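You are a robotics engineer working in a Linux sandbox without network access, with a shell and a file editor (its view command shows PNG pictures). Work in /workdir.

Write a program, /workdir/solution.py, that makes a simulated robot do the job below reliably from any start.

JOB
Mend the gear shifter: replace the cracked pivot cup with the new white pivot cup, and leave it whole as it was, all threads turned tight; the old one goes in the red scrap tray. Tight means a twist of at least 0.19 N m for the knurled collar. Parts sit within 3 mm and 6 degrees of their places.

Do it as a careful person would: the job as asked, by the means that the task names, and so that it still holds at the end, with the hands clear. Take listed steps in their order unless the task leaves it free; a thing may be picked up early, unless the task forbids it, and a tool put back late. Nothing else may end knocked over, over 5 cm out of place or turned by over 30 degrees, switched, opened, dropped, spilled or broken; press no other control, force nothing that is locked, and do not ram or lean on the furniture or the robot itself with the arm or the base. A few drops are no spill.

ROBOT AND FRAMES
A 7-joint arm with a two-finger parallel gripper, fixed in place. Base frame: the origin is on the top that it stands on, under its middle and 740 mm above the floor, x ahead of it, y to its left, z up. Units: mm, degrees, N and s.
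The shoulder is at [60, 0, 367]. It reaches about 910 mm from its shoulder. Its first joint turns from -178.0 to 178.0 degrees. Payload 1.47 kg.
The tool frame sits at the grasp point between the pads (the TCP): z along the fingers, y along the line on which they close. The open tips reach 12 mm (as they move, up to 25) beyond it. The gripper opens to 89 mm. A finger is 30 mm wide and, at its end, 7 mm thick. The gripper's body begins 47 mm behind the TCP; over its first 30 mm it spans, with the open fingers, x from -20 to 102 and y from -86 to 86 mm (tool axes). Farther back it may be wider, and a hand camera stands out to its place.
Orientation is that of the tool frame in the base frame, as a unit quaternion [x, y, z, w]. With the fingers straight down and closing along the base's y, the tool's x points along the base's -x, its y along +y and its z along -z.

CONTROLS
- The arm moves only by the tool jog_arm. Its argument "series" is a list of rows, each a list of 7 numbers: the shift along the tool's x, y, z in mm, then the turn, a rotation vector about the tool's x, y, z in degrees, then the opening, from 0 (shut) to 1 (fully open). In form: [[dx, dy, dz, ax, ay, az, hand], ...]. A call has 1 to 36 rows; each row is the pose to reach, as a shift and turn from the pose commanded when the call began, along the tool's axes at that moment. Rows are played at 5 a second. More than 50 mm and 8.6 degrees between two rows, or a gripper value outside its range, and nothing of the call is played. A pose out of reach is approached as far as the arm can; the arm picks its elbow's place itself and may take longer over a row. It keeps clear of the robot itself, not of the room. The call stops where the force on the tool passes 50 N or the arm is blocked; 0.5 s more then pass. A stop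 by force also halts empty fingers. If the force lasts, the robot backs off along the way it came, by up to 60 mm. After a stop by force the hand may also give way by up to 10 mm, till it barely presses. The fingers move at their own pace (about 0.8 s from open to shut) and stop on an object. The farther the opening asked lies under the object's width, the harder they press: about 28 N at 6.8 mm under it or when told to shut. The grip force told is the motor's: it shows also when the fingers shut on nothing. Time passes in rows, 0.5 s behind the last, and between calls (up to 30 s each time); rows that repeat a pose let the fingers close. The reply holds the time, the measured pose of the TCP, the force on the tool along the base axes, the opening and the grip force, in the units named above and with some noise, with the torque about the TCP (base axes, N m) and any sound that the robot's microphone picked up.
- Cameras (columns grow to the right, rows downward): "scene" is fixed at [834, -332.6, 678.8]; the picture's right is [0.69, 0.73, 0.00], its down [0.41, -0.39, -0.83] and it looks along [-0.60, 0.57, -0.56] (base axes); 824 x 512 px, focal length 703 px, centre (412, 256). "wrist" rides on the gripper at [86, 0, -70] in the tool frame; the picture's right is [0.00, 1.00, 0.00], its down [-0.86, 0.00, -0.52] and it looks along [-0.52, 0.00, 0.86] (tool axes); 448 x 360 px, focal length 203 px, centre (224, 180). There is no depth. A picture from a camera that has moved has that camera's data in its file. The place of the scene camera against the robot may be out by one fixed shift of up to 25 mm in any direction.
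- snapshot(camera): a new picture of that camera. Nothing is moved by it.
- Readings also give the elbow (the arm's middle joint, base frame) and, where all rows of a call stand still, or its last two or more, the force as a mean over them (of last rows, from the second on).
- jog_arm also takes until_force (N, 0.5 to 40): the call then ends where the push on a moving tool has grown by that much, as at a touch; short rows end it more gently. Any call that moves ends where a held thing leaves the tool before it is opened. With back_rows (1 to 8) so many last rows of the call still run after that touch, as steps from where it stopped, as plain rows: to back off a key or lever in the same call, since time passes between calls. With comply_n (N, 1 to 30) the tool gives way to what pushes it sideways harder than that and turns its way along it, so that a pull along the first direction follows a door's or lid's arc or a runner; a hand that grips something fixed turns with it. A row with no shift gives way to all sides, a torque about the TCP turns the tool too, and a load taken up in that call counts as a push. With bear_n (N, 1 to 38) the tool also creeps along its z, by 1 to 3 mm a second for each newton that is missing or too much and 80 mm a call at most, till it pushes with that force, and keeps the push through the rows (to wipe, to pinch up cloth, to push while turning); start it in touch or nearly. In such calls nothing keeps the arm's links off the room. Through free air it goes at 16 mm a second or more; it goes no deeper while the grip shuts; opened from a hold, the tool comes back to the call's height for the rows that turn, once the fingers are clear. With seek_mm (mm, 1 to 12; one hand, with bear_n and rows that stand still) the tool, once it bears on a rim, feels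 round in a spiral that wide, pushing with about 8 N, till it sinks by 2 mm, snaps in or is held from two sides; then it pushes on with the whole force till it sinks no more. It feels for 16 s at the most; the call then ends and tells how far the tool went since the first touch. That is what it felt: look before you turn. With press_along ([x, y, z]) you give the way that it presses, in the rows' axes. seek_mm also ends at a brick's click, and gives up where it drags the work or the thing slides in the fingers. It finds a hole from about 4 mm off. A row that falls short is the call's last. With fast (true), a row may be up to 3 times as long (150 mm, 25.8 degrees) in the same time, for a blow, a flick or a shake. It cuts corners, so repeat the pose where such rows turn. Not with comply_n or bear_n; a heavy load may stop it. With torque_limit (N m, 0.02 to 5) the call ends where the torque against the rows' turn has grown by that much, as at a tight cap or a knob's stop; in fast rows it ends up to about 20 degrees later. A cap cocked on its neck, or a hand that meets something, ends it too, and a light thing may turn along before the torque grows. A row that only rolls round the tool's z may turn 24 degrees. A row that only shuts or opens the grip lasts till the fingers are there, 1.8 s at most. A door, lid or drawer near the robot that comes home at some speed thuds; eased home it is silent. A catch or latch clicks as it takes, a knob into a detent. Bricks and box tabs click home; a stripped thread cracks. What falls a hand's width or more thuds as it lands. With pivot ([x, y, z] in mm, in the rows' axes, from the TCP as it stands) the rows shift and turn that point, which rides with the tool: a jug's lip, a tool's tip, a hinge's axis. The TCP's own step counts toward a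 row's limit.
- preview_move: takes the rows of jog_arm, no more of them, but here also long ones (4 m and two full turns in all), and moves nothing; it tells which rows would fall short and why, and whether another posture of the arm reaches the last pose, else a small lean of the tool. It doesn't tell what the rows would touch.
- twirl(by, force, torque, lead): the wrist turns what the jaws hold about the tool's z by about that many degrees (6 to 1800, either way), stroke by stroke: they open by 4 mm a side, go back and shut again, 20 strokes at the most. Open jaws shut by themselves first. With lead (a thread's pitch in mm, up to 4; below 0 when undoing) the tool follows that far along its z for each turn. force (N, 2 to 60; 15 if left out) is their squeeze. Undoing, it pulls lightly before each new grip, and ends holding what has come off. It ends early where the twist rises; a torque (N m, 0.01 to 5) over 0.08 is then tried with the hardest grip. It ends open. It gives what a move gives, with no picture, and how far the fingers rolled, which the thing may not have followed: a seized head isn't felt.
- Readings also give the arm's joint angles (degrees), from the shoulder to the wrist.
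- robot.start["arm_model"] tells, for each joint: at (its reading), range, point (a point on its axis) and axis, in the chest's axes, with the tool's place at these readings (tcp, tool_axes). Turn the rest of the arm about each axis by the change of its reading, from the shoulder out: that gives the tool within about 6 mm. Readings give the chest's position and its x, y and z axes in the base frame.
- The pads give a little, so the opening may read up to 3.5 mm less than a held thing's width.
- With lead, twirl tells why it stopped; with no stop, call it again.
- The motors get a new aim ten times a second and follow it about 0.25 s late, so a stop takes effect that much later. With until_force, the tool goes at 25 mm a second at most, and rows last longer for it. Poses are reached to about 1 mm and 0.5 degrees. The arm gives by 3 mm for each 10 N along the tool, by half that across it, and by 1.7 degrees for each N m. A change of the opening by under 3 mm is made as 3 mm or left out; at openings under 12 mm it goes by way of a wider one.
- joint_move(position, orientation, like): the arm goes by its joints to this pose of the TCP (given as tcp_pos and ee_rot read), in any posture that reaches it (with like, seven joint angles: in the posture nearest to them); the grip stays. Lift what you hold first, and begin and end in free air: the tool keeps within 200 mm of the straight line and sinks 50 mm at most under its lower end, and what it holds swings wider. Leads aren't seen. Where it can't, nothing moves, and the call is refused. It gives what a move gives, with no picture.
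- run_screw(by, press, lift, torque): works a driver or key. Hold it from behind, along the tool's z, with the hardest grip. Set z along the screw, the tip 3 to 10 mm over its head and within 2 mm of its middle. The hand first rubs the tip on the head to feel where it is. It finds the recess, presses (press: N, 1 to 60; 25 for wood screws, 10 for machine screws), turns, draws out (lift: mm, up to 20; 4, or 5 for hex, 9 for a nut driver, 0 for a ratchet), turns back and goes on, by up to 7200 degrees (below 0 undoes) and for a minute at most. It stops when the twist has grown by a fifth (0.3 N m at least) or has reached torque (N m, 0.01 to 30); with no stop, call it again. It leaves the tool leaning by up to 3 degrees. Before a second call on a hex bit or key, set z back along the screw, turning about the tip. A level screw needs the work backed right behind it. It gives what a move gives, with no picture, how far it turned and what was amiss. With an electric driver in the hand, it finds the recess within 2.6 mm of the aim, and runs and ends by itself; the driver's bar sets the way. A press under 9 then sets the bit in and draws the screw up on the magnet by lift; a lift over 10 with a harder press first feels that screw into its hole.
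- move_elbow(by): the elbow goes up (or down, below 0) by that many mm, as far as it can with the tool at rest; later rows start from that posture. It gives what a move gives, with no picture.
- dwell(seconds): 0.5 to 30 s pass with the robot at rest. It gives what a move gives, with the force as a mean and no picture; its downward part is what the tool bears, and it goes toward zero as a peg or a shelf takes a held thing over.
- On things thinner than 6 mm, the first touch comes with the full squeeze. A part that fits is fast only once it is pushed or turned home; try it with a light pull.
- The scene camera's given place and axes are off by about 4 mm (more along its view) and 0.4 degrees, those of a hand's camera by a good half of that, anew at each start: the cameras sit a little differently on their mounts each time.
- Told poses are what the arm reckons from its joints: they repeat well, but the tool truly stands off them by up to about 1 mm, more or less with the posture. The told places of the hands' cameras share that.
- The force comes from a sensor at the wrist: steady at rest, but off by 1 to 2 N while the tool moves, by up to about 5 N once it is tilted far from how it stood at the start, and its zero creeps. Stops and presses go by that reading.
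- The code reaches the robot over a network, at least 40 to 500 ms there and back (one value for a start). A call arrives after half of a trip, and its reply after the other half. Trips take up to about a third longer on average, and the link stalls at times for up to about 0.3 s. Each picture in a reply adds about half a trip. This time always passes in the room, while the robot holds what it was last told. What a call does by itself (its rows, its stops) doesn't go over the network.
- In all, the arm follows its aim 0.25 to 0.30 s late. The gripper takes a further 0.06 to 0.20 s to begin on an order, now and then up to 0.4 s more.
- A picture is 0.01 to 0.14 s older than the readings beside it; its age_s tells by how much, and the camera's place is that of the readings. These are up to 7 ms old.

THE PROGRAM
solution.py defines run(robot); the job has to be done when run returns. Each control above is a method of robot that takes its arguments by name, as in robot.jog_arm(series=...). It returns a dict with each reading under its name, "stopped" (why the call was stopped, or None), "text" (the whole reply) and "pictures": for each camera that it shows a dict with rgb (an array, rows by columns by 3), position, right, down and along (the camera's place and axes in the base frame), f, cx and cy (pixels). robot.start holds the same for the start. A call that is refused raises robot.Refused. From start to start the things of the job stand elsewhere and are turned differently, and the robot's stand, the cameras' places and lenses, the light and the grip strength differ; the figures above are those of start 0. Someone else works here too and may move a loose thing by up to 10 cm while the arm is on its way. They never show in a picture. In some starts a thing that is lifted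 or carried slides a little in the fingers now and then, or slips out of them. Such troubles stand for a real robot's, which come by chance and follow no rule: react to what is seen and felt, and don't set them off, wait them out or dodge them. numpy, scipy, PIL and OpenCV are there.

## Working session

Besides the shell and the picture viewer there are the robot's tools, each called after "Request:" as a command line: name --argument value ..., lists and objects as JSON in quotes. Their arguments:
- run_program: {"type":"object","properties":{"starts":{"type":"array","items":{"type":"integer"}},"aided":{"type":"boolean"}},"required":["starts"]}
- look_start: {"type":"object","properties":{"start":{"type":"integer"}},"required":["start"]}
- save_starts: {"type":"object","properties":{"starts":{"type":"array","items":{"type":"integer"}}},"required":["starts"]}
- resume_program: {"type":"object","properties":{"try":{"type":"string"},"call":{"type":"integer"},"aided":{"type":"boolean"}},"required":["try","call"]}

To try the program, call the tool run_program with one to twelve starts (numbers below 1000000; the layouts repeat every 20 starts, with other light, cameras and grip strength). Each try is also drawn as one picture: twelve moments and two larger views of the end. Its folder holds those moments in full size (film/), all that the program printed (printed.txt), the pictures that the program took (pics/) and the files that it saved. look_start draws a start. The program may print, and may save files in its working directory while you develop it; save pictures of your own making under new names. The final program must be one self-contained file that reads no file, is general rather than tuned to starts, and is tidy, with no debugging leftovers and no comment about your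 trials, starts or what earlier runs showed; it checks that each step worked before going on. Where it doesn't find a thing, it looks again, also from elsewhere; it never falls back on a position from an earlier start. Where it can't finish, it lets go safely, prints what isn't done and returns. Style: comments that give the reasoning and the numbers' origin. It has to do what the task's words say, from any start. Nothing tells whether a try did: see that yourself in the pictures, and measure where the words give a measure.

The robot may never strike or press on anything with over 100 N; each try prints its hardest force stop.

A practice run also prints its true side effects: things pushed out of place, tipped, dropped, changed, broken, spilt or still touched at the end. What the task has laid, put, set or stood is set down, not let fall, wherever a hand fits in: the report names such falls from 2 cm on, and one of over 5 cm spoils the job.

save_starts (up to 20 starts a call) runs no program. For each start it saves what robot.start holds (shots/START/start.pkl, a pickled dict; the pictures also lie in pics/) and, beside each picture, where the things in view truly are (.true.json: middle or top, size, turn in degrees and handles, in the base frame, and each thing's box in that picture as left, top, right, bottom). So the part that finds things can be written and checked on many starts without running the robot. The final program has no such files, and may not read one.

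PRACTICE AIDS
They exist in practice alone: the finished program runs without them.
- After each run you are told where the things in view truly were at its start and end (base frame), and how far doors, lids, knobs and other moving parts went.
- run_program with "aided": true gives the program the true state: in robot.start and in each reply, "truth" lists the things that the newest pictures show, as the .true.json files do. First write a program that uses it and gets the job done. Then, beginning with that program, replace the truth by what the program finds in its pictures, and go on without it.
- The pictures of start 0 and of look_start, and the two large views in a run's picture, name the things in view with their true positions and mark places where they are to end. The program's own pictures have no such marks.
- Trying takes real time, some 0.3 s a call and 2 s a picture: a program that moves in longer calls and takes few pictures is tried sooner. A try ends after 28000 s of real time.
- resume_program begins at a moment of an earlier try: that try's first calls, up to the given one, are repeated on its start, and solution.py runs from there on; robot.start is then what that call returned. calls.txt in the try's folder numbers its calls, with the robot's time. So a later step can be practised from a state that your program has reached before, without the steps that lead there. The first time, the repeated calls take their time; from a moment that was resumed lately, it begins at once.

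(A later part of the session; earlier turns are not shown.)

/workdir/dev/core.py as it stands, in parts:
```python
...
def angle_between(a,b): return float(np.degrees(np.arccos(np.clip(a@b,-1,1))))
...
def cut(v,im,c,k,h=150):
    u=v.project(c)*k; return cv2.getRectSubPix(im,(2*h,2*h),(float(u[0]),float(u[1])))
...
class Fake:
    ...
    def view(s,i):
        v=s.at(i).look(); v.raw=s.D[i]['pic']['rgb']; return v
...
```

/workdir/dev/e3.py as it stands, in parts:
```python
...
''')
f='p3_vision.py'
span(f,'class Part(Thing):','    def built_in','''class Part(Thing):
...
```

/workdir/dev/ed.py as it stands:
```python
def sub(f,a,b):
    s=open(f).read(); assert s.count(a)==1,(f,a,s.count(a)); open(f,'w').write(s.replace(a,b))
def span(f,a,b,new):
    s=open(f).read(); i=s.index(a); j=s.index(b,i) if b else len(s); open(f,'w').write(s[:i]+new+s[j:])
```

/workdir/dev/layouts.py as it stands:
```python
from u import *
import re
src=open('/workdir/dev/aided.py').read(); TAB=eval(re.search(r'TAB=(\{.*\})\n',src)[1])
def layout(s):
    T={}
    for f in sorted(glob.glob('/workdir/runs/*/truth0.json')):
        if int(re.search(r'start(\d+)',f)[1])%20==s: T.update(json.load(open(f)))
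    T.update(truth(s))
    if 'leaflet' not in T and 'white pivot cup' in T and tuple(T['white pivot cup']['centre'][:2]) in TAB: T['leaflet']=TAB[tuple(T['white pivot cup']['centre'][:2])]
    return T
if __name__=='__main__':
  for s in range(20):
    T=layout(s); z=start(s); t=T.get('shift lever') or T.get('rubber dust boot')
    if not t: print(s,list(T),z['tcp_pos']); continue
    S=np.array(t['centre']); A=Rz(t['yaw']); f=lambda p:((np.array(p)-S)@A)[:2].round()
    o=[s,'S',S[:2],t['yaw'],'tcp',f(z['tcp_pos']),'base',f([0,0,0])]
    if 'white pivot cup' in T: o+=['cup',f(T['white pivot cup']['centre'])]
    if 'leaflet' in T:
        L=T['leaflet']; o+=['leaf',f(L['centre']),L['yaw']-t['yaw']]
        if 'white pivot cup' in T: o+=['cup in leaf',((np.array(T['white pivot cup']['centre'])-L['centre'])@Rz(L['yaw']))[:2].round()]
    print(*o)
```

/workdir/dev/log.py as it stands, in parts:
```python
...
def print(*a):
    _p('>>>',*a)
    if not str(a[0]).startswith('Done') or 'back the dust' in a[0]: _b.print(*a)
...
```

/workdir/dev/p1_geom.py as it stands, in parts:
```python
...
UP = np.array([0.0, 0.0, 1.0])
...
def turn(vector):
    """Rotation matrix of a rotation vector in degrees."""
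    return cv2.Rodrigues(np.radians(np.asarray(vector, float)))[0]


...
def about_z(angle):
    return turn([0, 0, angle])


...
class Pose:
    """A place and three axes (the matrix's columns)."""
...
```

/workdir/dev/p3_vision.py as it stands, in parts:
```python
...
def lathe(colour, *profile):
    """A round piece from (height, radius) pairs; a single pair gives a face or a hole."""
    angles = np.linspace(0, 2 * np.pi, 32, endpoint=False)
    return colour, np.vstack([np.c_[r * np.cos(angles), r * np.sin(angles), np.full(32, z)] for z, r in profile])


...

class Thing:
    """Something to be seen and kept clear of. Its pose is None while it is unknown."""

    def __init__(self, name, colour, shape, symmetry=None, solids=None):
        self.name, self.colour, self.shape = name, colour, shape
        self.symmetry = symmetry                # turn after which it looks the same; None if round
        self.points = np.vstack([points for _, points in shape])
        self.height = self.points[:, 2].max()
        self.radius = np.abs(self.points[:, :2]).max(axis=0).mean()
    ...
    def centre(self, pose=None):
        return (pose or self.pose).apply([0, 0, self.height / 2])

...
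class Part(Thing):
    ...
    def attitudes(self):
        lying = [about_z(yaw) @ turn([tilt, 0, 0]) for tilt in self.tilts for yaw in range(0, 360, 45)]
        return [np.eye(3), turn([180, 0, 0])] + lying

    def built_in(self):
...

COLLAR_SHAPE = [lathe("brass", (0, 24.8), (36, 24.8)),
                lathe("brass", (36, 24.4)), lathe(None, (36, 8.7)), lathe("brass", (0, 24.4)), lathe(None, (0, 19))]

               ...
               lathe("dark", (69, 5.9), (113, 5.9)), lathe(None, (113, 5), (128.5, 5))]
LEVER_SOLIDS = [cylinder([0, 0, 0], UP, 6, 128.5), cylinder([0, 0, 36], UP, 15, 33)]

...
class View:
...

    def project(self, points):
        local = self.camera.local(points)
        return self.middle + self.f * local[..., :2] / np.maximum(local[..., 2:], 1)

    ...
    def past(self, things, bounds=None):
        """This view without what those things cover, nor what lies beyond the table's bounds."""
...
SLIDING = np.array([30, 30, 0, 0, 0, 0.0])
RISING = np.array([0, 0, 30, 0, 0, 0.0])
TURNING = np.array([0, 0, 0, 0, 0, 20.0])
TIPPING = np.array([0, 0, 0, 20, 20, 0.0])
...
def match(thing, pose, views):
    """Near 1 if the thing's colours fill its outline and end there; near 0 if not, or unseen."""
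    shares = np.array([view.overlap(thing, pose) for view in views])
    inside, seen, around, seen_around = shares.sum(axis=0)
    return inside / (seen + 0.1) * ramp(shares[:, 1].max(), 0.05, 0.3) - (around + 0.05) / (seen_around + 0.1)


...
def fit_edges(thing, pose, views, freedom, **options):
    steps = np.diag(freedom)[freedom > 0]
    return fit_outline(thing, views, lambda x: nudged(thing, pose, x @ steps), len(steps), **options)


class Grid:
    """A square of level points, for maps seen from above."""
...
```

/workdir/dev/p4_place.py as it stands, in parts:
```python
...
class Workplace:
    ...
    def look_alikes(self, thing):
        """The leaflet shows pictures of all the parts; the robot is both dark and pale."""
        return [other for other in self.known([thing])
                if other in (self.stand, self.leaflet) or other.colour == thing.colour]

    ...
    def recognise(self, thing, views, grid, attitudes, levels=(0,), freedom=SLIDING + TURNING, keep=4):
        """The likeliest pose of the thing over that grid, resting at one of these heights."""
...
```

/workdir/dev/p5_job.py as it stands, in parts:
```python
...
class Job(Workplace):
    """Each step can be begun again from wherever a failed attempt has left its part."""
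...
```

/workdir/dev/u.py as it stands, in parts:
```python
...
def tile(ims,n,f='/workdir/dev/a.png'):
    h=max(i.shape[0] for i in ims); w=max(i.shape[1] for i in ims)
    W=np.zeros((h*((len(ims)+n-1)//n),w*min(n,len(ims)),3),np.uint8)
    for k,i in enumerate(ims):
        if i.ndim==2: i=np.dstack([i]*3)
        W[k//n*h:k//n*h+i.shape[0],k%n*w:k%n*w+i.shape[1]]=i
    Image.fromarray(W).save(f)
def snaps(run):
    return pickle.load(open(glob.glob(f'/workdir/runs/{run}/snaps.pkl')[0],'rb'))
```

View /workdir/dev/a.png

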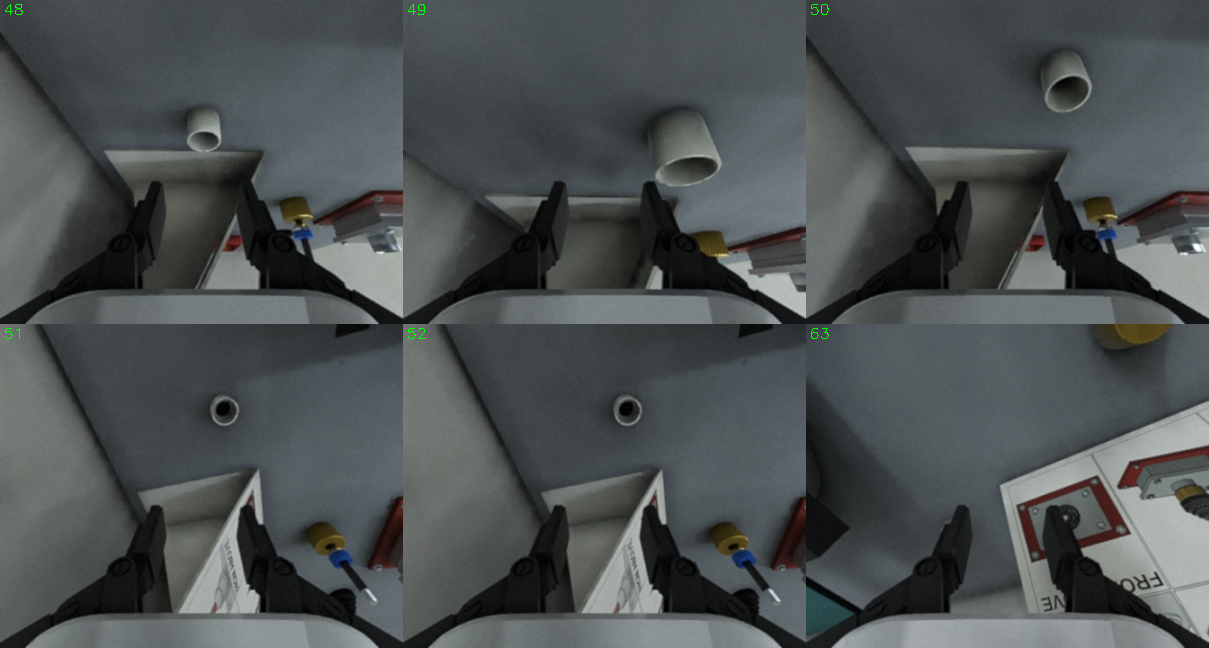

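```bash
cd /workdir/dev; cat > mkset.py <<'E'
from core import *
import re
NM={'dust boot':'rubber dust boot','collar':'knurled collar','lever':'shift lever','cracked cup':'cracked pivot cup','white cup':'white pivot cup','scrap tray':'red scrap tray','lever holder':'lever holder'}
out=pickle.load(open('/tmp/set.pkl','rb')) if os.path.exists('/tmp/set.pkl') else []
for f in sorted(sum([glob.glob('/workdir/runs/%s*/log.txt'%a) for a in sys.argv[1:]],[])):
    r=f.split('/')[-2]; cases=[]; name=None
    if any(c['run']==r for c in out): continue
    for l in open(f):
        m=re.match(r'  > inspect (.*)',l)
        if m: name=m[1]; ids=[]
        m=re.match(r'#\d+ snap (\d+)',l)
        if m and name: ids.append(int(m[1]))
        if l.startswith('  < inspect') and name: cases.append((name,ids,l.strip()[10:])); name=None
    if not cases: continue
    d=snaps(r); D=d['snaps']; last=None; rep=0
    for name,ids,res in cases:
        T=[t for i in ids[-4:] for t in D[i]['truth'] or [] if t['name']==NM[name]] or [t for i in range(max(ids[0]-3,0),ids[-1]) for t in D[i]['truth'] or [] if t['name']==NM[name] and r=='017_start147']
        if not T: print('no truth',r,name,ids[-1],res); continue
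        key=(name,tuple(T[-1]['centre'])); rep=rep+1 if key==last else 0; last=key
        if rep>1: continue
        st=dict(d['start']); st['pictures']={'wrist':{k:v for k,v in st['pictures']['wrist'].items() if k!='rgb'}}
        out.append(dict(run=r,name=name,ids=ids,res=res,T=T[-1],start=st,snaps=[D[i] for i in ids[-4:]]))
pickle.dump(out,open('/tmp/set.pkl','wb'))
for i,c in enumerate(out): print(i,c['run'],c['name'],c['ids'][-1],len(c['ids']),c['T']['centre'],c['T'].get('tilt'),'|',c['res'])
E
python3 mkset.py 012 014 015 017
```

```text
0 012_start55 lever 22 3 [55.0, 351.0, 64.0] 0 | True [55.3, 351.0, 0.0] tilt 0.0 yaw 25
1 014_start100 collar 19 4 [485.0, 219.0, 25.0] 90 | True [502.3, 223.7, 24.8] tilt 90.0 yaw -165
2 014_start100 collar 26 5 [384.0, 228.0, 18.0] 180 | True [384.0, 227.6, 0.0] tilt 0.0 yaw 1
3 014_start100 lever 32 4 [650.0, 110.0, 68.0] 0 | True [650.3, 109.5, 4.1] tilt 0.0 yaw 14
4 014_start100 cracked cup 41 4 [239.0, 209.0, 15.0] 0 | True [238.7, 209.0, 0.0] tilt 0.0 yaw 11
5 014_start100 white cup 51 4 [529.0, 183.0, 15.0] 0 | True [528.9, 182.8, 0.0] tilt 0.0 yaw -6
6 014_start100 collar 64 4 [264.0, 232.0, 18.0] 0 | True [263.5, 232.5, 0.0] tilt 0.0 yaw -2
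7 014_start101 dust boot 17 4 [330.0, 90.0, 121.0] 0 | True [329.4, 90.2, 116.2] tilt 180.0 yaw 2
8 014_start101 dust boot 27 4 [474.0, -54.0, 21.0] 180 | True [474.4, -54.8, 42.0] tilt 180.0 yaw 4
9 014_start101 white cup 43 5 [342.0, 98.0, 99.0] 0 | True [327.3, 94.4, 97.9] tilt 90.0 yaw 15
10 014_start101 white cup 50 6 [342.0, 98.0, 99.0] 0 | True [327.8, 93.3, 97.7] tilt 90.0 yaw 19
11 014_start101 white cup 59 4 [379.0, -32.0, 15.0] 90 | True [387.7, -19.8, 15.1] tilt 90.0 yaw -125
12 014_start101 lever 71 4 [460.0, 111.0, 13.0] 86 | True [376.8, 96.4, 14.7] tilt 90.0 yaw 17
13 014_start101 lever 76 4 [460.0, 111.0, 13.0] 86 | False [376.8, 96.4, 14.7] tilt 90.0 yaw 17
14 014_start102 dust boot 17 4 [376.0, 209.0, 21.0] 0 | True [375.8, 209.3, 0.0] tilt 0.0 yaw -0
15 014_start102 lever 27 4 [551.0, 42.0, 13.0] 88 | True [492.5, 46.8, 14.7] tilt 90.0 yaw -6
16 014_start102 lever 39 4 [762.0, 144.0, 12.0] 96 | False [650.5, 60.0, 4.0] tilt 0.0 yaw 141
17 014_start102 lever 46 4 [762.0, 144.0, 12.0] 96 | False [650.5, 60.0, 4.0] tilt 0.0 yaw 141
18 014_start103 dust boot 17 4 [578.0, -686.0, -719.0] 180 | False [294.0, -228.9, 0.0] tilt 0.0 yaw 0
19 014_start103 dust boot 32 5 [578.0, -686.0, -719.0] 180 | False [294.0, -228.9, 0.0] tilt 0.0 yaw 0
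20 014_start104 dust boot 17 4 [180.0, -290.0, 20.0] 122 | True [162.6, -288.7, 32.3] tilt 123.0 yaw -7
21 014_start104 dust boot 23 4 [158.0, -683.0, 20.0] 122 | True [161.4, -701.4, 32.3] tilt 123.0 yaw 98
22 014_start104 cracked cup 35 4 [268.0, -79.0, 19.0] 0 | True [268.5, -79.1, 4.4] tilt 0.0 yaw 6
23 014_start104 white cup 53 4 [-9.0, -377.0, 92.0] 49 | True [-23.4, -375.7, 94.3] tilt 90.0 yaw -14
24 014_start104 white cup 63 5 [-9.0, -377.0, 92.0] 49 | False [-20.9, -375.3, 94.3] tilt 90.0 yaw -7
25 014_start104 white cup 91 4 [165.0, -441.0, 15.0] 0 | True [151.0, -447.5, 15.1] tilt 90.0 yaw 21
26 014_start104 white cup 96 4 [165.0, -441.0, 15.0] 0 | True [164.9, -442.1, 0.0] tilt 0.0 yaw 5
27 014_start104 dust boot 111 4 [152.0, -561.0, 21.0] 0 | True [151.5, -561.0, 0.0] tilt 0.0 yaw 0
28 014_start105 white cup 31 6 [473.0, 210.0, 94.0] 116 | True [473.8, 226.6, 90.5] tilt 90.0 yaw -92
29 014_start105 white cup 39 7 [473.0, 210.0, 94.0] 116 | True [485.1, 208.4, 95.4] tilt 105.8 yaw 177
30 014_start106 dust boot 17 4 [-115.0, -571.0, 21.0] 0 | True [-114.6, -570.9, 0.0] tilt 0.0 yaw 3
31 014_start106 white cup 47 13 [199.0, -442.0, 15.0] 0 | True [200.6, -441.8, 29.0] tilt 180.0 yaw -0
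32 014_start106 white cup 62 13 [-134.0, -374.0, 15.0] 90 | True [-127.4, -361.1, 15.1] tilt 90.0 yaw -118
33 014_start106 lever 74 4 [-7.0, -490.0, 38.0] 58 | False [-1.9, -487.8, 0.0] tilt 0.0 yaw 0
34 014_start106 lever 81 4 [-7.0, -490.0, 38.0] 58 | False [-1.9, -487.8, 0.0] tilt 0.0 yaw 0
35 014_start107 dust boot 17 4 [743.0, 74.0, 20.0] 122 | False [553.6, 68.1, 0.0] tilt 0.0 yaw 0
36 014_start107 dust boot 24 4 [743.0, 74.0, 20.0] 122 | True [725.8, 77.8, 32.3] tilt 123.0 yaw -13
37 014_start107 dust boot 30 4 [564.0, -78.0, 20.0] 122 | True [581.7, -78.6, 32.3] tilt 123.0 yaw 177
38 014_start107 lever 41 4 [672.0, 90.0, 64.0] 0 | True [671.7, 89.8, 0.0] tilt 0.0 yaw -11
39 014_start107 cracked cup 46 4 [797.0, -124.0, 19.0] 90 | True [811.0, -123.9, 19.4] tilt 90.0 yaw -177
40 014_start107 cracked cup 58 4 [442.0, -20.0, 15.0] 90 | True [442.8, -5.0, 15.1] tilt 90.0 yaw -90
41 014_start109 dust boot 17 4 [337.0, 216.0, 20.0] 122 | True [324.4, 203.4, 32.3] tilt 123.0 yaw 44
42 014_start109 dust boot 23 4 [457.0, 203.0, 21.0] 0 | True [457.1, 202.8, 0.0] tilt 0.0 yaw 0
43 014_start109 dust boot 49 4 [366.0, 192.0, 20.0] 122 | True [368.9, 209.7, 32.3] tilt 123.0 yaw -97
44 014_start109 dust boot 55 4 [427.0, 168.0, 20.0] 122 | True [410.5, 163.4, 32.3] tilt 123.0 yaw 15
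45 014_start109 dust boot 61 4 [488.0, 200.0, 21.0] 0 | True [488.6, 200.0, 0.0] tilt 0.0 yaw -0
46 014_start112 cracked cup 28 4 [330.0, -10.0, 81.0] 0 | True [329.6, -9.7, 66.6] tilt 0.0 yaw 0
47 014_start112 white cup 48 13 [326.0, -9.0, 92.0] 47 | False [330.2, -9.8, 66.0] tilt 0.0 yaw 0
48 014_start112 white cup 64 13 [326.0, -9.0, 92.0] 47 | False [330.2, -9.8, 66.0] tilt 0.0 yaw 0
49 014_start114 lever 22 5 [549.0, -389.0, 13.0] 88 | True [509.5, -352.7, 14.7] tilt 90.0 yaw -42
50 014_start114 lever 28 4 [594.0, -433.0, 12.0] 96 | False [521.5, -372.3, 0.0] tilt 0.0 yaw 0
51 014_start114 lever 45 4 [594.0, -433.0, 12.0] 96 | False [521.5, -372.3, 0.0] tilt 0.0 yaw 0
52 014_start118 collar 21 4 [540.0, 231.0, 18.0] 0 | True [540.4, 231.8, 0.0] tilt 0.0 yaw -0
53 014_start118 cracked cup 33 4 [59.0, 361.0, 19.0] 0 | True [59.5, 361.5, 4.2] tilt 0.0 yaw 4
54 014_start118 white cup 46 6 [378.0, 91.0, 94.0] 66 | True [379.2, 104.2, 88.0] tilt 90.0 yaw -105
55 015_start123 white cup 29 4 [673.0, -332.0, 15.0] 0 | True [673.8, -331.4, 0.0] tilt 0.0 yaw 4
56 015_start124 cracked cup 30 4 [-39.0, -515.0, 15.0] 0 | True [-38.8, -514.5, 0.0] tilt 0.0 yaw -4
57 015_start135 lever 23 4 [55.0, 348.0, 64.0] 0 | True [54.6, 347.7, 0.0] tilt 0.0 yaw 25
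58 015_start70 white cup 29 4 [435.0, -163.0, 15.0] 0 | True [434.9, -162.9, 1.4] tilt 0.0 yaw 6
59 017_start137 lever 23 4 [360.0, -303.0, 64.0] 0 | True [360.8, -303.1, 0.0] tilt 0.0 yaw -21
60 017_start145 lever 36 4 [201.0, 189.0, 68.0] 0 | True [201.3, 189.2, 3.8] tilt 0.0 yaw 16
61 017_start146 dust boot 40 4 [-37.0, -511.0, 20.0] 122 | True [-51.3, -501.1, 31.1] tilt 123.0 yaw -33
62 017_start146 dust boot 46 4 [-125.0, -559.0, 21.0] 0 | True [-124.0, -559.4, 0.0] tilt 0.0 yaw 6
63 017_start147 lever 23 4 [430.0, -71.0, 64.0] 0 | True [430.0, -70.9, 0.0] tilt 0.0 yaw -25
64 017_start147 cracked cup 43 13 [572.0, -71.0, 15.0] 0 | True [572.1, -71.0, 0.0] tilt 0.0 yaw 9
65 017_start147 white cup 63 13 [181.0, -218.0, 15.0] 0 | True [192.4, -227.0, 15.1] tilt 90.0 yaw 140
66 017_start147 white cup 88 7 [651.0, 137.0, 15.0] 90 | True [654.4, 122.9, 15.1] tilt 90.0 yaw 101
67 017_start147 white cup 101 11 [650.0, 132.0, 15.0] 0 | True [650.3, 132.4, 0.0] tilt 0.0 yaw -1
68 017_start155 lever 23 4 [54.0, 351.0, 64.0] 0 | True [53.9, 351.5, 0.0] tilt 0.0 yaw 26
69 017_start155 collar 38 4 [59.0, 350.0, 18.0] 0 | True [58.6, 350.5, 0.0] tilt 0.0 yaw -2
70 017_start155 collar 45 4 [-23.0, 351.0, 18.0] 0 | True [-22.7, 351.9, 0.0] tilt 0.0 yaw 3
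71 017_start157 lever 23 4 [361.0, -304.0, 64.0] 0 | True [361.3, -304.7, 0.0] tilt 0.0 yaw -20
```

```bash
cd /workdir/dev; cat >> core.py <<'E'
def case(c):
    F=Fake.__new__(Fake); F.start=c['start']; F.D=c['snaps']; F.job=Job(F); n=len(F.D)
    V=[F.view(i) for i in range(n-3,n)]; j=F.job; j.table_edge=lambda p:100
    return j,next(t for t in j.things if t.name==c['name']),V
E
cat > t10.py <<'E'
from core import *
S=pickle.load(open('/tmp/set.pkl','rb')); ims=[]
for i in map(int,sys.argv[1:]):
    c=S[i]; j,t,V=case(c); ctr=np.array(c['T']['centre'])
    for v in V:
        im=cut(v,cv2.resize(v.raw,None,fx=2,fy=2,interpolation=cv2.INTER_CUBIC),ctr,2,75); cv2.putText(im,'%d t%d'%(i,c['T']['tilt']),(2,12),0,.4,(0,255,0)); ims.append(im)
tile(ims,9)
E
python3 t10.py 1 2 6 7 8 9 11 23 25 28 31 32 39 40 47 54 55 58 65 66 67 5 61 69
```

```text
(no output)
```

View /workdir/dev/a.png

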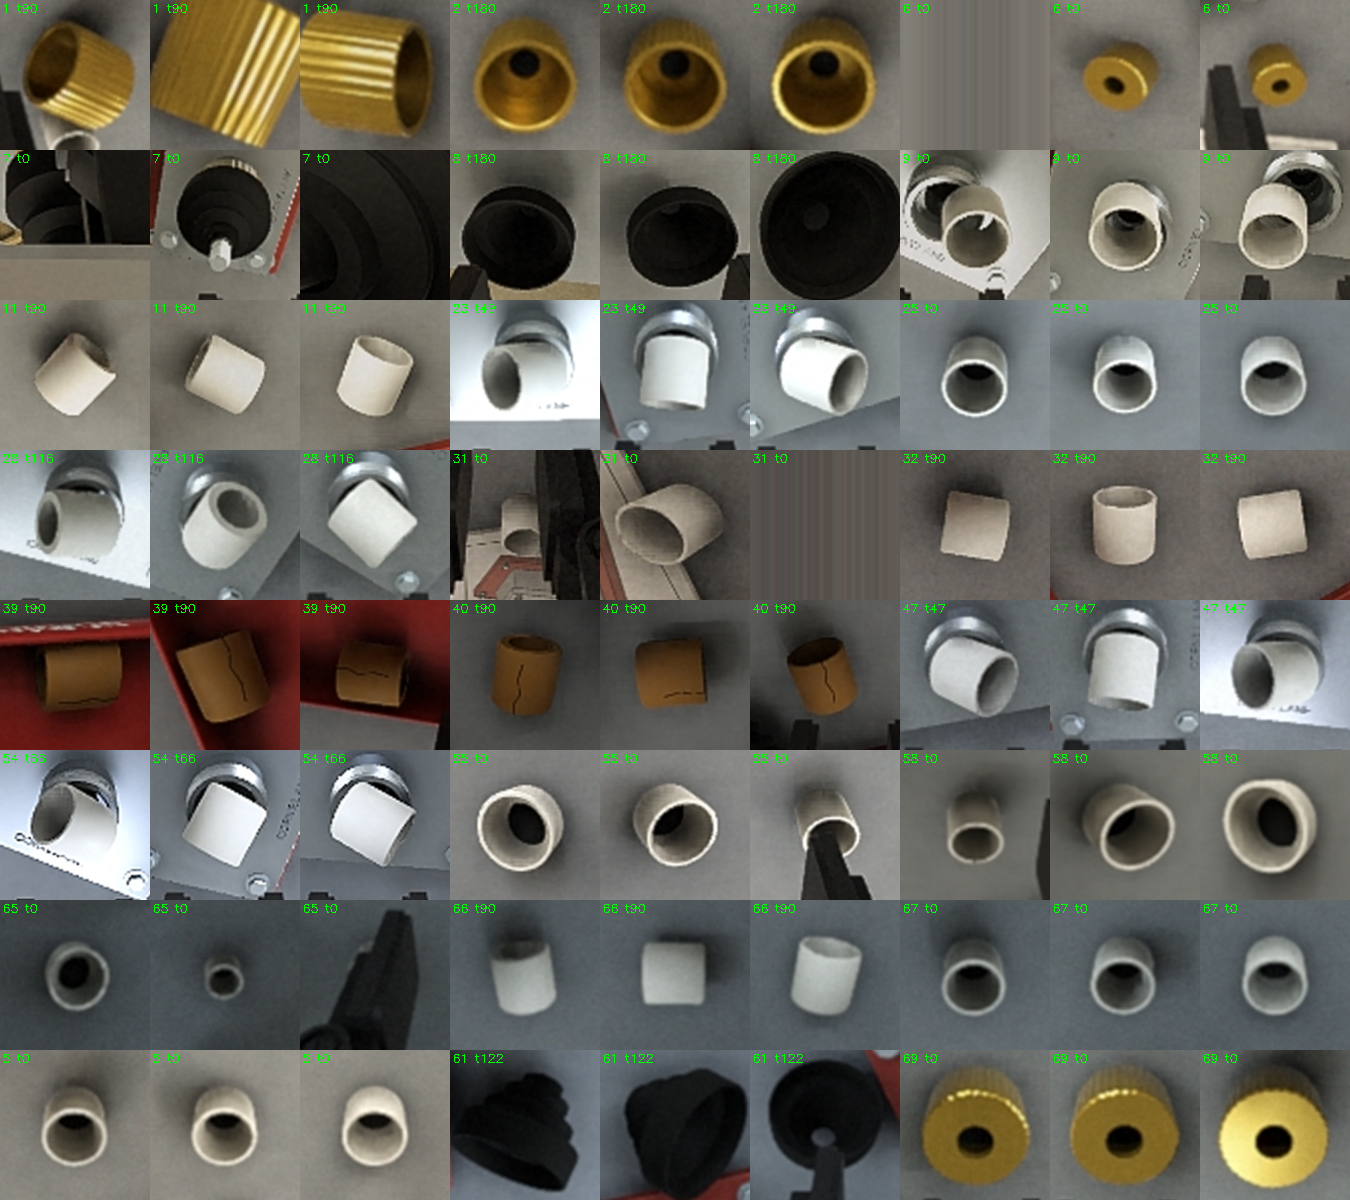

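```bash
cd /workdir/dev; cat > t11.py <<'E'
from core import *
S=pickle.load(open('/tmp/set.pkl','rb')); o=[]
for i,c in enumerate(S):
    if len(c['ids'])<4: continue
    a,b=[s['pic']['rgb'].astype(np.float32) for s in c['snaps'][:2]]
    o.append((i,int(np.abs(cv2.blur(a-b,(5,5))).max())))
print(o)
D=snaps('017_start147')['snaps']
for ids in (range(51,61),range(82,86),range(91,99)): print([int(np.abs(cv2.blur(D[i]['pic']['rgb'].astype(np.float32)-D[i+1]['pic']['rgb'],(5,5))).max()) for i in ids])
# hole radii
for i,mk,rs in ((2,lambda r:COLLAR_SHAPE[:4]+[lathe(None,(0,r))],np.arange(18,23,.5)),):
    j,t,V=case(S[i])
    for r in rs:
        t.shape=mk(r); print(r,'%.2f'%fit_edges(t,Pose([384,228,36],turn([180,0,0])),V,SLIDING)[1],end='; ')
E
python3 t11.py
```

```text
[(1, 24), (2, 9), (3, 25), (4, 12), (5, 26), (6, 18), (7, 40), (8, 29), (9, 13), (10, 19), (11, 16), (12, 46), (13, 33), (14, 32), (15, 50), (16, 44), (17, 35), (18, 63), (19, 27), (20, 31), (21, 29), (22, 55), (23, 34), (24, 22), (25, 26), (26, 17), (27, 33), (28, 25), (29, 9), (30, 13), (31, 9), (32, 18), (33, 14), (34, 13), (35, 15), (36, 24), (37, 13), (38, 26), (39, 15), (40, 9), (41, 43), (42, 16), (43, 24), (44, 40), (45, 12), (46, 23), (47, 20), (48, 9), (49, 9), (50, 21), (51, 13), (52, 41), (53, 25), (54, 14), (55, 32), (56, 24), (57, 7), (58, 10), (59, 11), (60, 72), (61, 18), (62, 21), (63, 20), (64, 17), (65, 6), (66, 16), (67, 6), (68, 19), (69, 13), (70, 6), (71, 43)]
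[15, 12, 18, 17, 18, 11, 7, 12, 19, 6]
[14, 10, 8, 16]
[25, 7, 10, 12, 21, 9, 12, 6]
18.0 0.63; 18.5 0.62; 19.0 0.62; 19.5 0.65; 20.0 0.68; 20.5 0.82; 21.0 0.83; 21.5 0.79; 22.0 0.72; 22.5 0.62; 
```

```bash
cd /workdir/dev; cat > e1.py <<'E'
from ed import *
f='p3_vision.py'
sub(f,'lathe(None, (0, 19))]','lathe(None, (0, 20.8))]')
sub(f,'''        lying = [about_z(yaw) @ turn([tilt, 0, 0]) for tilt in self.tilts for yaw in range(0, 360, 45)]
        return [np.eye(3), turn([180, 0, 0])] + lying
''','''        return [np.eye(3), turn([180, 0, 0])] + tilted(self.tilts, 45)
''')
sub(f,'''class Thing:''','''def tilted(tilts, spacing):
    return [about_z(yaw) @ turn([tilt, 0, 0]) for tilt in tilts for yaw in range(0, 360, spacing)]


class Thing:''')
span(f,'COLLAR_SHAPE =','LEVER_SOLIDS','''def lever_shape(slide=0):
    """Stem, ball, shaft, the blue seat ring that rides `slide` above the ball, and threaded end."""
    foot, top = 57 + slide, 69 + slide
    return [lathe("dark", (0, 5), (36, 5)), lathe(None, (36, 5), (41, 11), (47, 12.5), (53, 11), (57, 6)),
            lathe("dark", (57, 5.9), (foot, 5.9)), lathe("blue", (foot, 14.7), (top, 14.7)), lathe("blue", (top, 14.7)),
            lathe("dark", (top, 5.9), (113, 5.9)), lathe(None, (113, 5), (128.5, 5))]


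COLLAR_SHAPE = [lathe("brass", (0, 24.8), (36, 24.8)),
                lathe("brass", (36, 24.4)), lathe(None, (36, 8.7)), lathe("brass", (0, 24.4)), lathe(None, (0, 20.8))]
RING_SHAPE = [lathe("blue", (0, 14.7), (12, 14.7))]
''')
sub(f,'''    def project(self, points):''','''    def differs_from(self, other):
        """Whether something has moved by more than a pixel; grain and tremor give 8 grey levels."""
        near = np.ones((3, 3))
        change = self.rgb - np.clip(self.rgb, cv2.erode(other.rgb, near), cv2.dilate(other.rgb, near))
        return np.abs(cv2.blur(change, (3, 3))).max() > 12

    def project(self, points):''')
E
python3 e1.py; cat > t11.py <<'E'
from core import *
S=pickle.load(open('/tmp/set.pkl','rb')); o=[]
def d(a,b):
    a,b=[cv2.GaussianBlur(x.astype(np.float32),(0,0),.6) for x in (a,b)]; n=np.ones((3,3))
    return int(np.abs(cv2.blur(a-np.clip(a,cv2.erode(b,n),cv2.dilate(b,n)),(3,3))).max())
print([d(*[s['pic']['rgb'] for s in c['snaps'][:2]]) for c in S if len(c['ids'])>3])
D=snaps('017_start147')['snaps']
for ids in (range(51,61),range(82,86),range(91,99)): print([d(D[i]['pic']['rgb'],D[i+1]['pic']['rgb']) for i in ids])
for r,ids in (('014_start114',(18,19)),('014_start106',range(50,60))):
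    D=snaps(r)['snaps']; print([d(D[i]['pic']['rgb'],D[i+1]['pic']['rgb']) for i in ids])
E
python3 t11.py
cat > t12.py <<'E'
from core import *
S=pickle.load(open('/tmp/set.pkl','rb'))
ANY=SLIDING+TURNING+RISING+TIPPING
for i in map(int,sys.argv[1:]):
    c=S[i]; j,t,V=case(c); V=[v.past(j.look_alikes(t)) for v in V]; T=np.array(c['T']['centre']); t0=time.time()
    pose,q=j.recognise(t,V,Grid(t.centre(),140,4),[np.eye(3)],(0,35,70,100),SLIDING+RISING,4); t1=time.time()
    ctr=t.centre(pose); R=[]
    for A in [np.eye(3),turn([180,0,0])]+tilted((45,90,130),45):
        p,sh=fit_edges(t,Pose(ctr-A[:,2]*t.height/2,A),V,ANY,reaches=(6,4,3,2,1,1)); R.append((sh,match(t,p,V),angle_between(p.axis,UP),np.linalg.norm(t.centre(p)-T)))
    R.sort(reverse=True); o=[]
    for r in R:
        if all(abs(r[2]-x[2])>15 for x in o): o.append(r)
    print(i,c['name'],'T',c['T']['tilt'],'loc %.0f q %.2f'%(np.linalg.norm(ctr-T),q),*['| e%.2f m%.2f t%.0f d%.0f'%r for r in o[:3]],'%.1f %.1fs'%(t1-t0,time.time()-t1))
E
python3 t12.py 1 2 4 5 6 7 8 9 11 20 22 23 25 28 31 32 39 40 46 47 54 55 58 61 65 66 67 69
```

```text
[18, 4, 42, 8, 17, 18, 23, 11, 9, 18, 15, 24, 10, 10, 15, 34, 12, 14, 23, 18, 22, 40, 11, 21, 16, 9, 11, 22, 8, 9, 7, 8, 7, 12, 10, 12, 8, 16, 12, 5, 14, 8, 10, 37, 8, 17, 17, 7, 8, 15, 12, 22, 20, 12, 22, 21, 5, 5, 9, 28, 9, 13, 25, 16, 5, 15, 4, 13, 8, 5, 49]
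[7, 11, 15, 15, 17, 10, 6, 3, 15, 5]
[9, 7, 7, 15]
[20, 5, 7, 11, 17, 7, 11, 4]
[12, 8]
[19, 8, 6, 21, 18, 12, 7, 17, 8, 8]Traceback (most recent call last):
  File "/workdir/dev/t12.py", line 5, in <module>
    c=S[i]; j,t,V=case(c); V=[v.past(j.look_alikes(t)) for v in V]; T=np.array(c['T']['centre']); t0=time.time()
                  ~~~~^^^
  File "/workdir/dev/core.py", line 46, in case
    F=Fake.__new__(Fake); F.start=c['start']; F.D=c['snaps']; F.job=Job(F); n=len(F.D)
                                                                    ~~~^^^
  File "p4_place", line 50, in __init__
NameError: name 'LEVER_SHAPE' is not defined. Did you mean: 'HOLDER_SHAPE'?
```

```bash
cd /workdir/dev; ls -la . ..; wc -l p*.py; cat build.sh; cat p1_geom.py
```

```text
.:
total 12528
drwxr-xr-x 3 agent agent    4096 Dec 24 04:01 .
drwxr-xr-x 8 agent agent    4096 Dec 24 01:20 ..
-rw-r--r-- 1 agent agent 1630158 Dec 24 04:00 a.png
-rw-r--r-- 1 agent agent    9951 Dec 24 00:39 aided.py
-rwxr-xr-x 1 agent agent     171 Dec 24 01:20 build.sh
-rw-r--r-- 1 agent agent    1120 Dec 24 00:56 c1.py
-rw-r--r-- 1 agent agent     681 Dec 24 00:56 c2.py
-rw-r--r-- 1 agent agent     339 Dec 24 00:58 c3.py
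-rw-r--r-- 1 agent agent    2343 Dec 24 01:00 c4.py
-rw-r--r-- 1 agent agent    1192 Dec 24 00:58 cal.pkl
-rw-r--r-- 1 agent agent    3051 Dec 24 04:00 core.py
-rw-r--r-- 1 agent agent    4124 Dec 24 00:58 core0.py
-rw-r--r-- 1 agent agent      86 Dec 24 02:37 drop.py
-rw-r--r-- 1 agent agent    1267 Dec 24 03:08 drops.py
-rw-r--r-- 1 agent agent    1681 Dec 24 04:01 e1.py
-rw-r--r-- 1 agent agent    7637 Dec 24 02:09 e2.py
-rw-r--r-- 1 agent agent    8221 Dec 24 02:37 e3.py
-rw-r--r-- 1 agent agent    1448 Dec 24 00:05 e4.py
-rw-r--r-- 1 agent agent    1127 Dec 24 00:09 e5.py
-rw-r--r-- 1 agent agent     835 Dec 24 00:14 e6.py
-rw-r--r-- 1 agent agent     823 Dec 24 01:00 e7.py
-rw-r--r-- 1 agent agent     236 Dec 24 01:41 ed.py
-rw-r--r-- 1 agent agent     753 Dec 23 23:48 lay.py
-rw-r--r-- 1 agent agent    1143 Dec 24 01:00 layouts.py
-rw-r--r-- 1 agent agent    2466 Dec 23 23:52 lib0.py
-rw-r--r-- 1 agent agent    5080 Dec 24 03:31 log.py
-rw-r--r-- 1 agent agent    3245 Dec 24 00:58 m1.py
-rw-r--r-- 1 agent agent    3019 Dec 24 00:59 m2.py
-rw-r--r-- 1 agent agent 3215046 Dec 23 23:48 m_scene0.png
-rw-r--r-- 1 agent agent 3326515 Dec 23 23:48 m_scene1.png
-rw-r--r-- 1 agent agent 2175007 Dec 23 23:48 m_wrist0.png
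-rw-r--r-- 1 agent agent 2144325 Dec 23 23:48 m_wrist1.png
-rw-r--r-- 1 agent agent     895 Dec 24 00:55 mine.py
-rw-r--r-- 1 agent agent    1666 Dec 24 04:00 mkset.py
-rw-r--r-- 1 agent agent    1116 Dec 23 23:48 mont.py
-rw-r--r-- 1 agent agent     884 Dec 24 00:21 o1.py
-rw-r--r-- 1 agent agent     798 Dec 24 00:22 o2.py
-rw-r--r-- 1 agent agent     444 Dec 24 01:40 o3.py
drwxr-xr-x 3 agent agent    4096 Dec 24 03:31 old
-rw-r--r-- 1 agent agent    4391 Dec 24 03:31 p1_geom.py
-rw-r--r-- 1 agent agent   10946 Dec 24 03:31 p2_arm.py
-rw-r--r-- 1 agent agent   20868 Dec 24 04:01 p3_vision.py
-rw-r--r-- 1 agent agent   20916 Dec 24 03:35 p4_place.py
-rw-r--r-- 1 agent agent   16126 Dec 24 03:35 p5_job.py
-rw-r--r-- 1 agent agent     479 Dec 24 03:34 probe.py
-rw-r--r-- 1 agent agent     525 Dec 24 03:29 q.py
-rw-r--r-- 1 agent agent     821 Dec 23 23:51 sheet.py
-rw-r--r-- 1 agent agent    1380 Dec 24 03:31 sum.py
-rw-r--r-- 1 agent agent    2066 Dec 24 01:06 t1.py
-rw-r--r-- 1 agent agent     359 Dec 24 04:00 t10.py
-rw-r--r-- 1 agent agent     656 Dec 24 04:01 t11.py
-rw-r--r-- 1 agent agent     887 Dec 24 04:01 t12.py
-rw-r--r-- 1 agent agent    1990 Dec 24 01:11 t2.py
-rw-r--r-- 1 agent agent     889 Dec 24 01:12 t3.py
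-rw-r--r-- 1 agent agent    1447 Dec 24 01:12 t4.py
-rw-r--r-- 1 agent agent     569 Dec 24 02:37 t5.py
-rw-r--r-- 1 agent agent     867 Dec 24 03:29 t6.py
-rw-r--r-- 1 agent agent    1502 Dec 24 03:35 t7.py
-rw-r--r-- 1 agent agent     450 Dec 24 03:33 t8.py
-rw-r--r-- 1 agent agent     479 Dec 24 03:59 t9.py
-rw-r--r-- 1 agent agent    2363 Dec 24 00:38 u.py
-rw-r--r-- 1 agent agent     564 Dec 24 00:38 v.py

..:
total 108
drwxr-xr-x  8 agent agent  4096 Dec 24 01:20 .
drwxr-xr-x 22 root  root   4096 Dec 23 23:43 ..
drwxr-xr-x  2 agent agent  4096 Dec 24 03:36 __pycache__
drwxr-xr-x  3 agent agent  4096 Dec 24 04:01 dev
drwxr-xr-x  2 agent agent  4096 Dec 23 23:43 pics
drwxr-xr-x 98 agent agent  4096 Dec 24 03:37 runs
drwxr-xr-x 22 agent agent  4096 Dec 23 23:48 shots
-rw-r--r--  1 agent agent 77789 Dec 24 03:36 solution.py
drwxr-xr-x  3 agent agent  4096 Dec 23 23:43 start0
  151 p1_geom.py
  232 p2_arm.py
  404 p3_vision.py
  378 p4_place.py
  347 p5_job.py
    9 probe.py
 1521 total
#!/bin/bash
cd /workdir/dev; cat p1_geom.py p2_arm.py p3_vision.py p4_place.py p5_job.py "$@" > ../solution.py; python3 -m py_compile ../solution.py; wc -l ../solution.py
"""Mend the gear shifter: swap the cracked pivot cup for the new white one.

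Units are mm, degrees and N; places are in the robot's base frame unless a name says otherwise.
"""
import copy

import cv2
import numpy as np
from scipy import ndimage
from scipy.optimize import minimize
from scipy.spatial.transform import Rotation

UP = np.array([0.0, 0.0, 1.0])
FINGERS_DOWN = np.diag([-1.0, 1.0, -1.0])


class Failed(Exception):
    """An attempt at a step went wrong; the message says how."""


class NoRoom(Failed):
    """None of the hand poses or ways that were weighed is both clear and in reach."""


# ------------------------------------------------------------------------------------- geometry

def turn(vector):
    """Rotation matrix of a rotation vector in degrees."""
    return cv2.Rodrigues(np.radians(np.asarray(vector, float)))[0]


def turn_vector(matrix):
    return Rotation.from_matrix(matrix).as_rotvec(degrees=True)


def about_z(angle):
    return turn([0, 0, angle])


def turn_between(a, b):
    """The shortest rotation that takes the unit vector a to the unit vector b."""
    cross = np.cross(a, b)
    sine = np.linalg.norm(cross)
    if sine < 1e-9:
        return np.eye(3) if a @ b > 0 else turn([180, 0, 0])
    return turn(cross / sine * np.degrees(np.arctan2(sine, a @ b)))


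def unit(v):
    return v / np.maximum(np.linalg.norm(v, axis=-1, keepdims=True), 1e-9)


def bearing(v):
    return float(np.degrees(np.arctan2(v[1], v[0])))


def heading(angle):
    return about_z(angle)[:, 0]


def wrap(angle):
    return (angle + 180) % 360 - 180


def at_height(point, z):
    return np.array([point[0], point[1], z], float)


def flat_distance(a, b):
    return float(np.hypot(a[0] - b[0], a[1] - b[1]))


def hand_axes(yaw, lean=0.0):
    """Fingers down, turned about the vertical, then leaning about the line on which they close."""
    return about_z(yaw) @ FINGERS_DOWN @ turn([0, lean, 0])


def yaw_and_lean(axes):
    """Inverse of hand_axes; the lean is a rotation vector in the upright tool's axes."""
    upright = turn_between(axes[:, 2], -UP) @ axes
    return bearing(-upright[:, 0]), turn_vector(upright.T @ axes)


def ramp(value, zero, one):
    return np.clip((value - zero) / (one - zero), 0, 1)


class Pose:
    """A place and three axes (the matrix's columns)."""

    def __init__(self, origin, axes=np.eye(3)):
        self.origin, self.axes = np.array(origin, float), axes
        self.axis = axes[:, 2]

    def apply(self, points):
        return np.asarray(points) @ self.axes.T + self.origin

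    def local(self, points):
        return (points - self.origin) @ self.axes

    def __matmul__(self, other):
        return Pose(self.apply(other.origin), self.axes @ other.axes)

    def inverse(self):
        return Pose(-self.origin @ self.axes, self.axes.T)

    def shifted(self, shift):
        return Pose(self.origin + shift, self.axes)

    def raised(self, height):
        return self.shifted(height * UP)

    def turned(self, rotation, pivot):
        return Pose(pivot + rotation @ (self.origin - pivot), rotation @ self.axes)


# Obstacles are functions from points to their distance (below zero inside).

def box(centre, half, axes=np.eye(3)):
    centre, half = np.array(centre, float), np.array(half, float)

    def distance(points):
        d = np.abs((points - centre) @ axes) - half
        return np.linalg.norm(np.maximum(d, 0), axis=-1) + np.minimum(d.max(axis=-1), 0)
    return distance


def cylinder(foot, axis, radius, length):
    centre = np.array(foot, float) + axis * length / 2

    def distance(points):
        along = (points - centre) @ axis
        across = np.linalg.norm(points - centre - along[..., None] * axis, axis=-1)
        d = np.stack([across - radius, np.abs(along) - length / 2], -1)
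        return np.linalg.norm(np.maximum(d, 0), axis=-1) + np.minimum(d.max(axis=-1), 0)
    return distance


def distance_to(obstacles, points):
    return np.min([obstacle(points) for obstacle in obstacles], axis=0)


def table_top(points):
    return points[..., 2]


def box_skin(low, high, spacing=20):
    """Points spread over the faces of a box."""
    ticks = [np.linspace(a, b, int(np.ceil((b - a) / spacing)) + 1) for a, b in zip(low, high)]
    grid = np.stack(np.meshgrid(*ticks), -1).reshape(-1, 3)
    return grid[(np.isclose(grid, low) | np.isclose(grid, high)).any(axis=1)]
```

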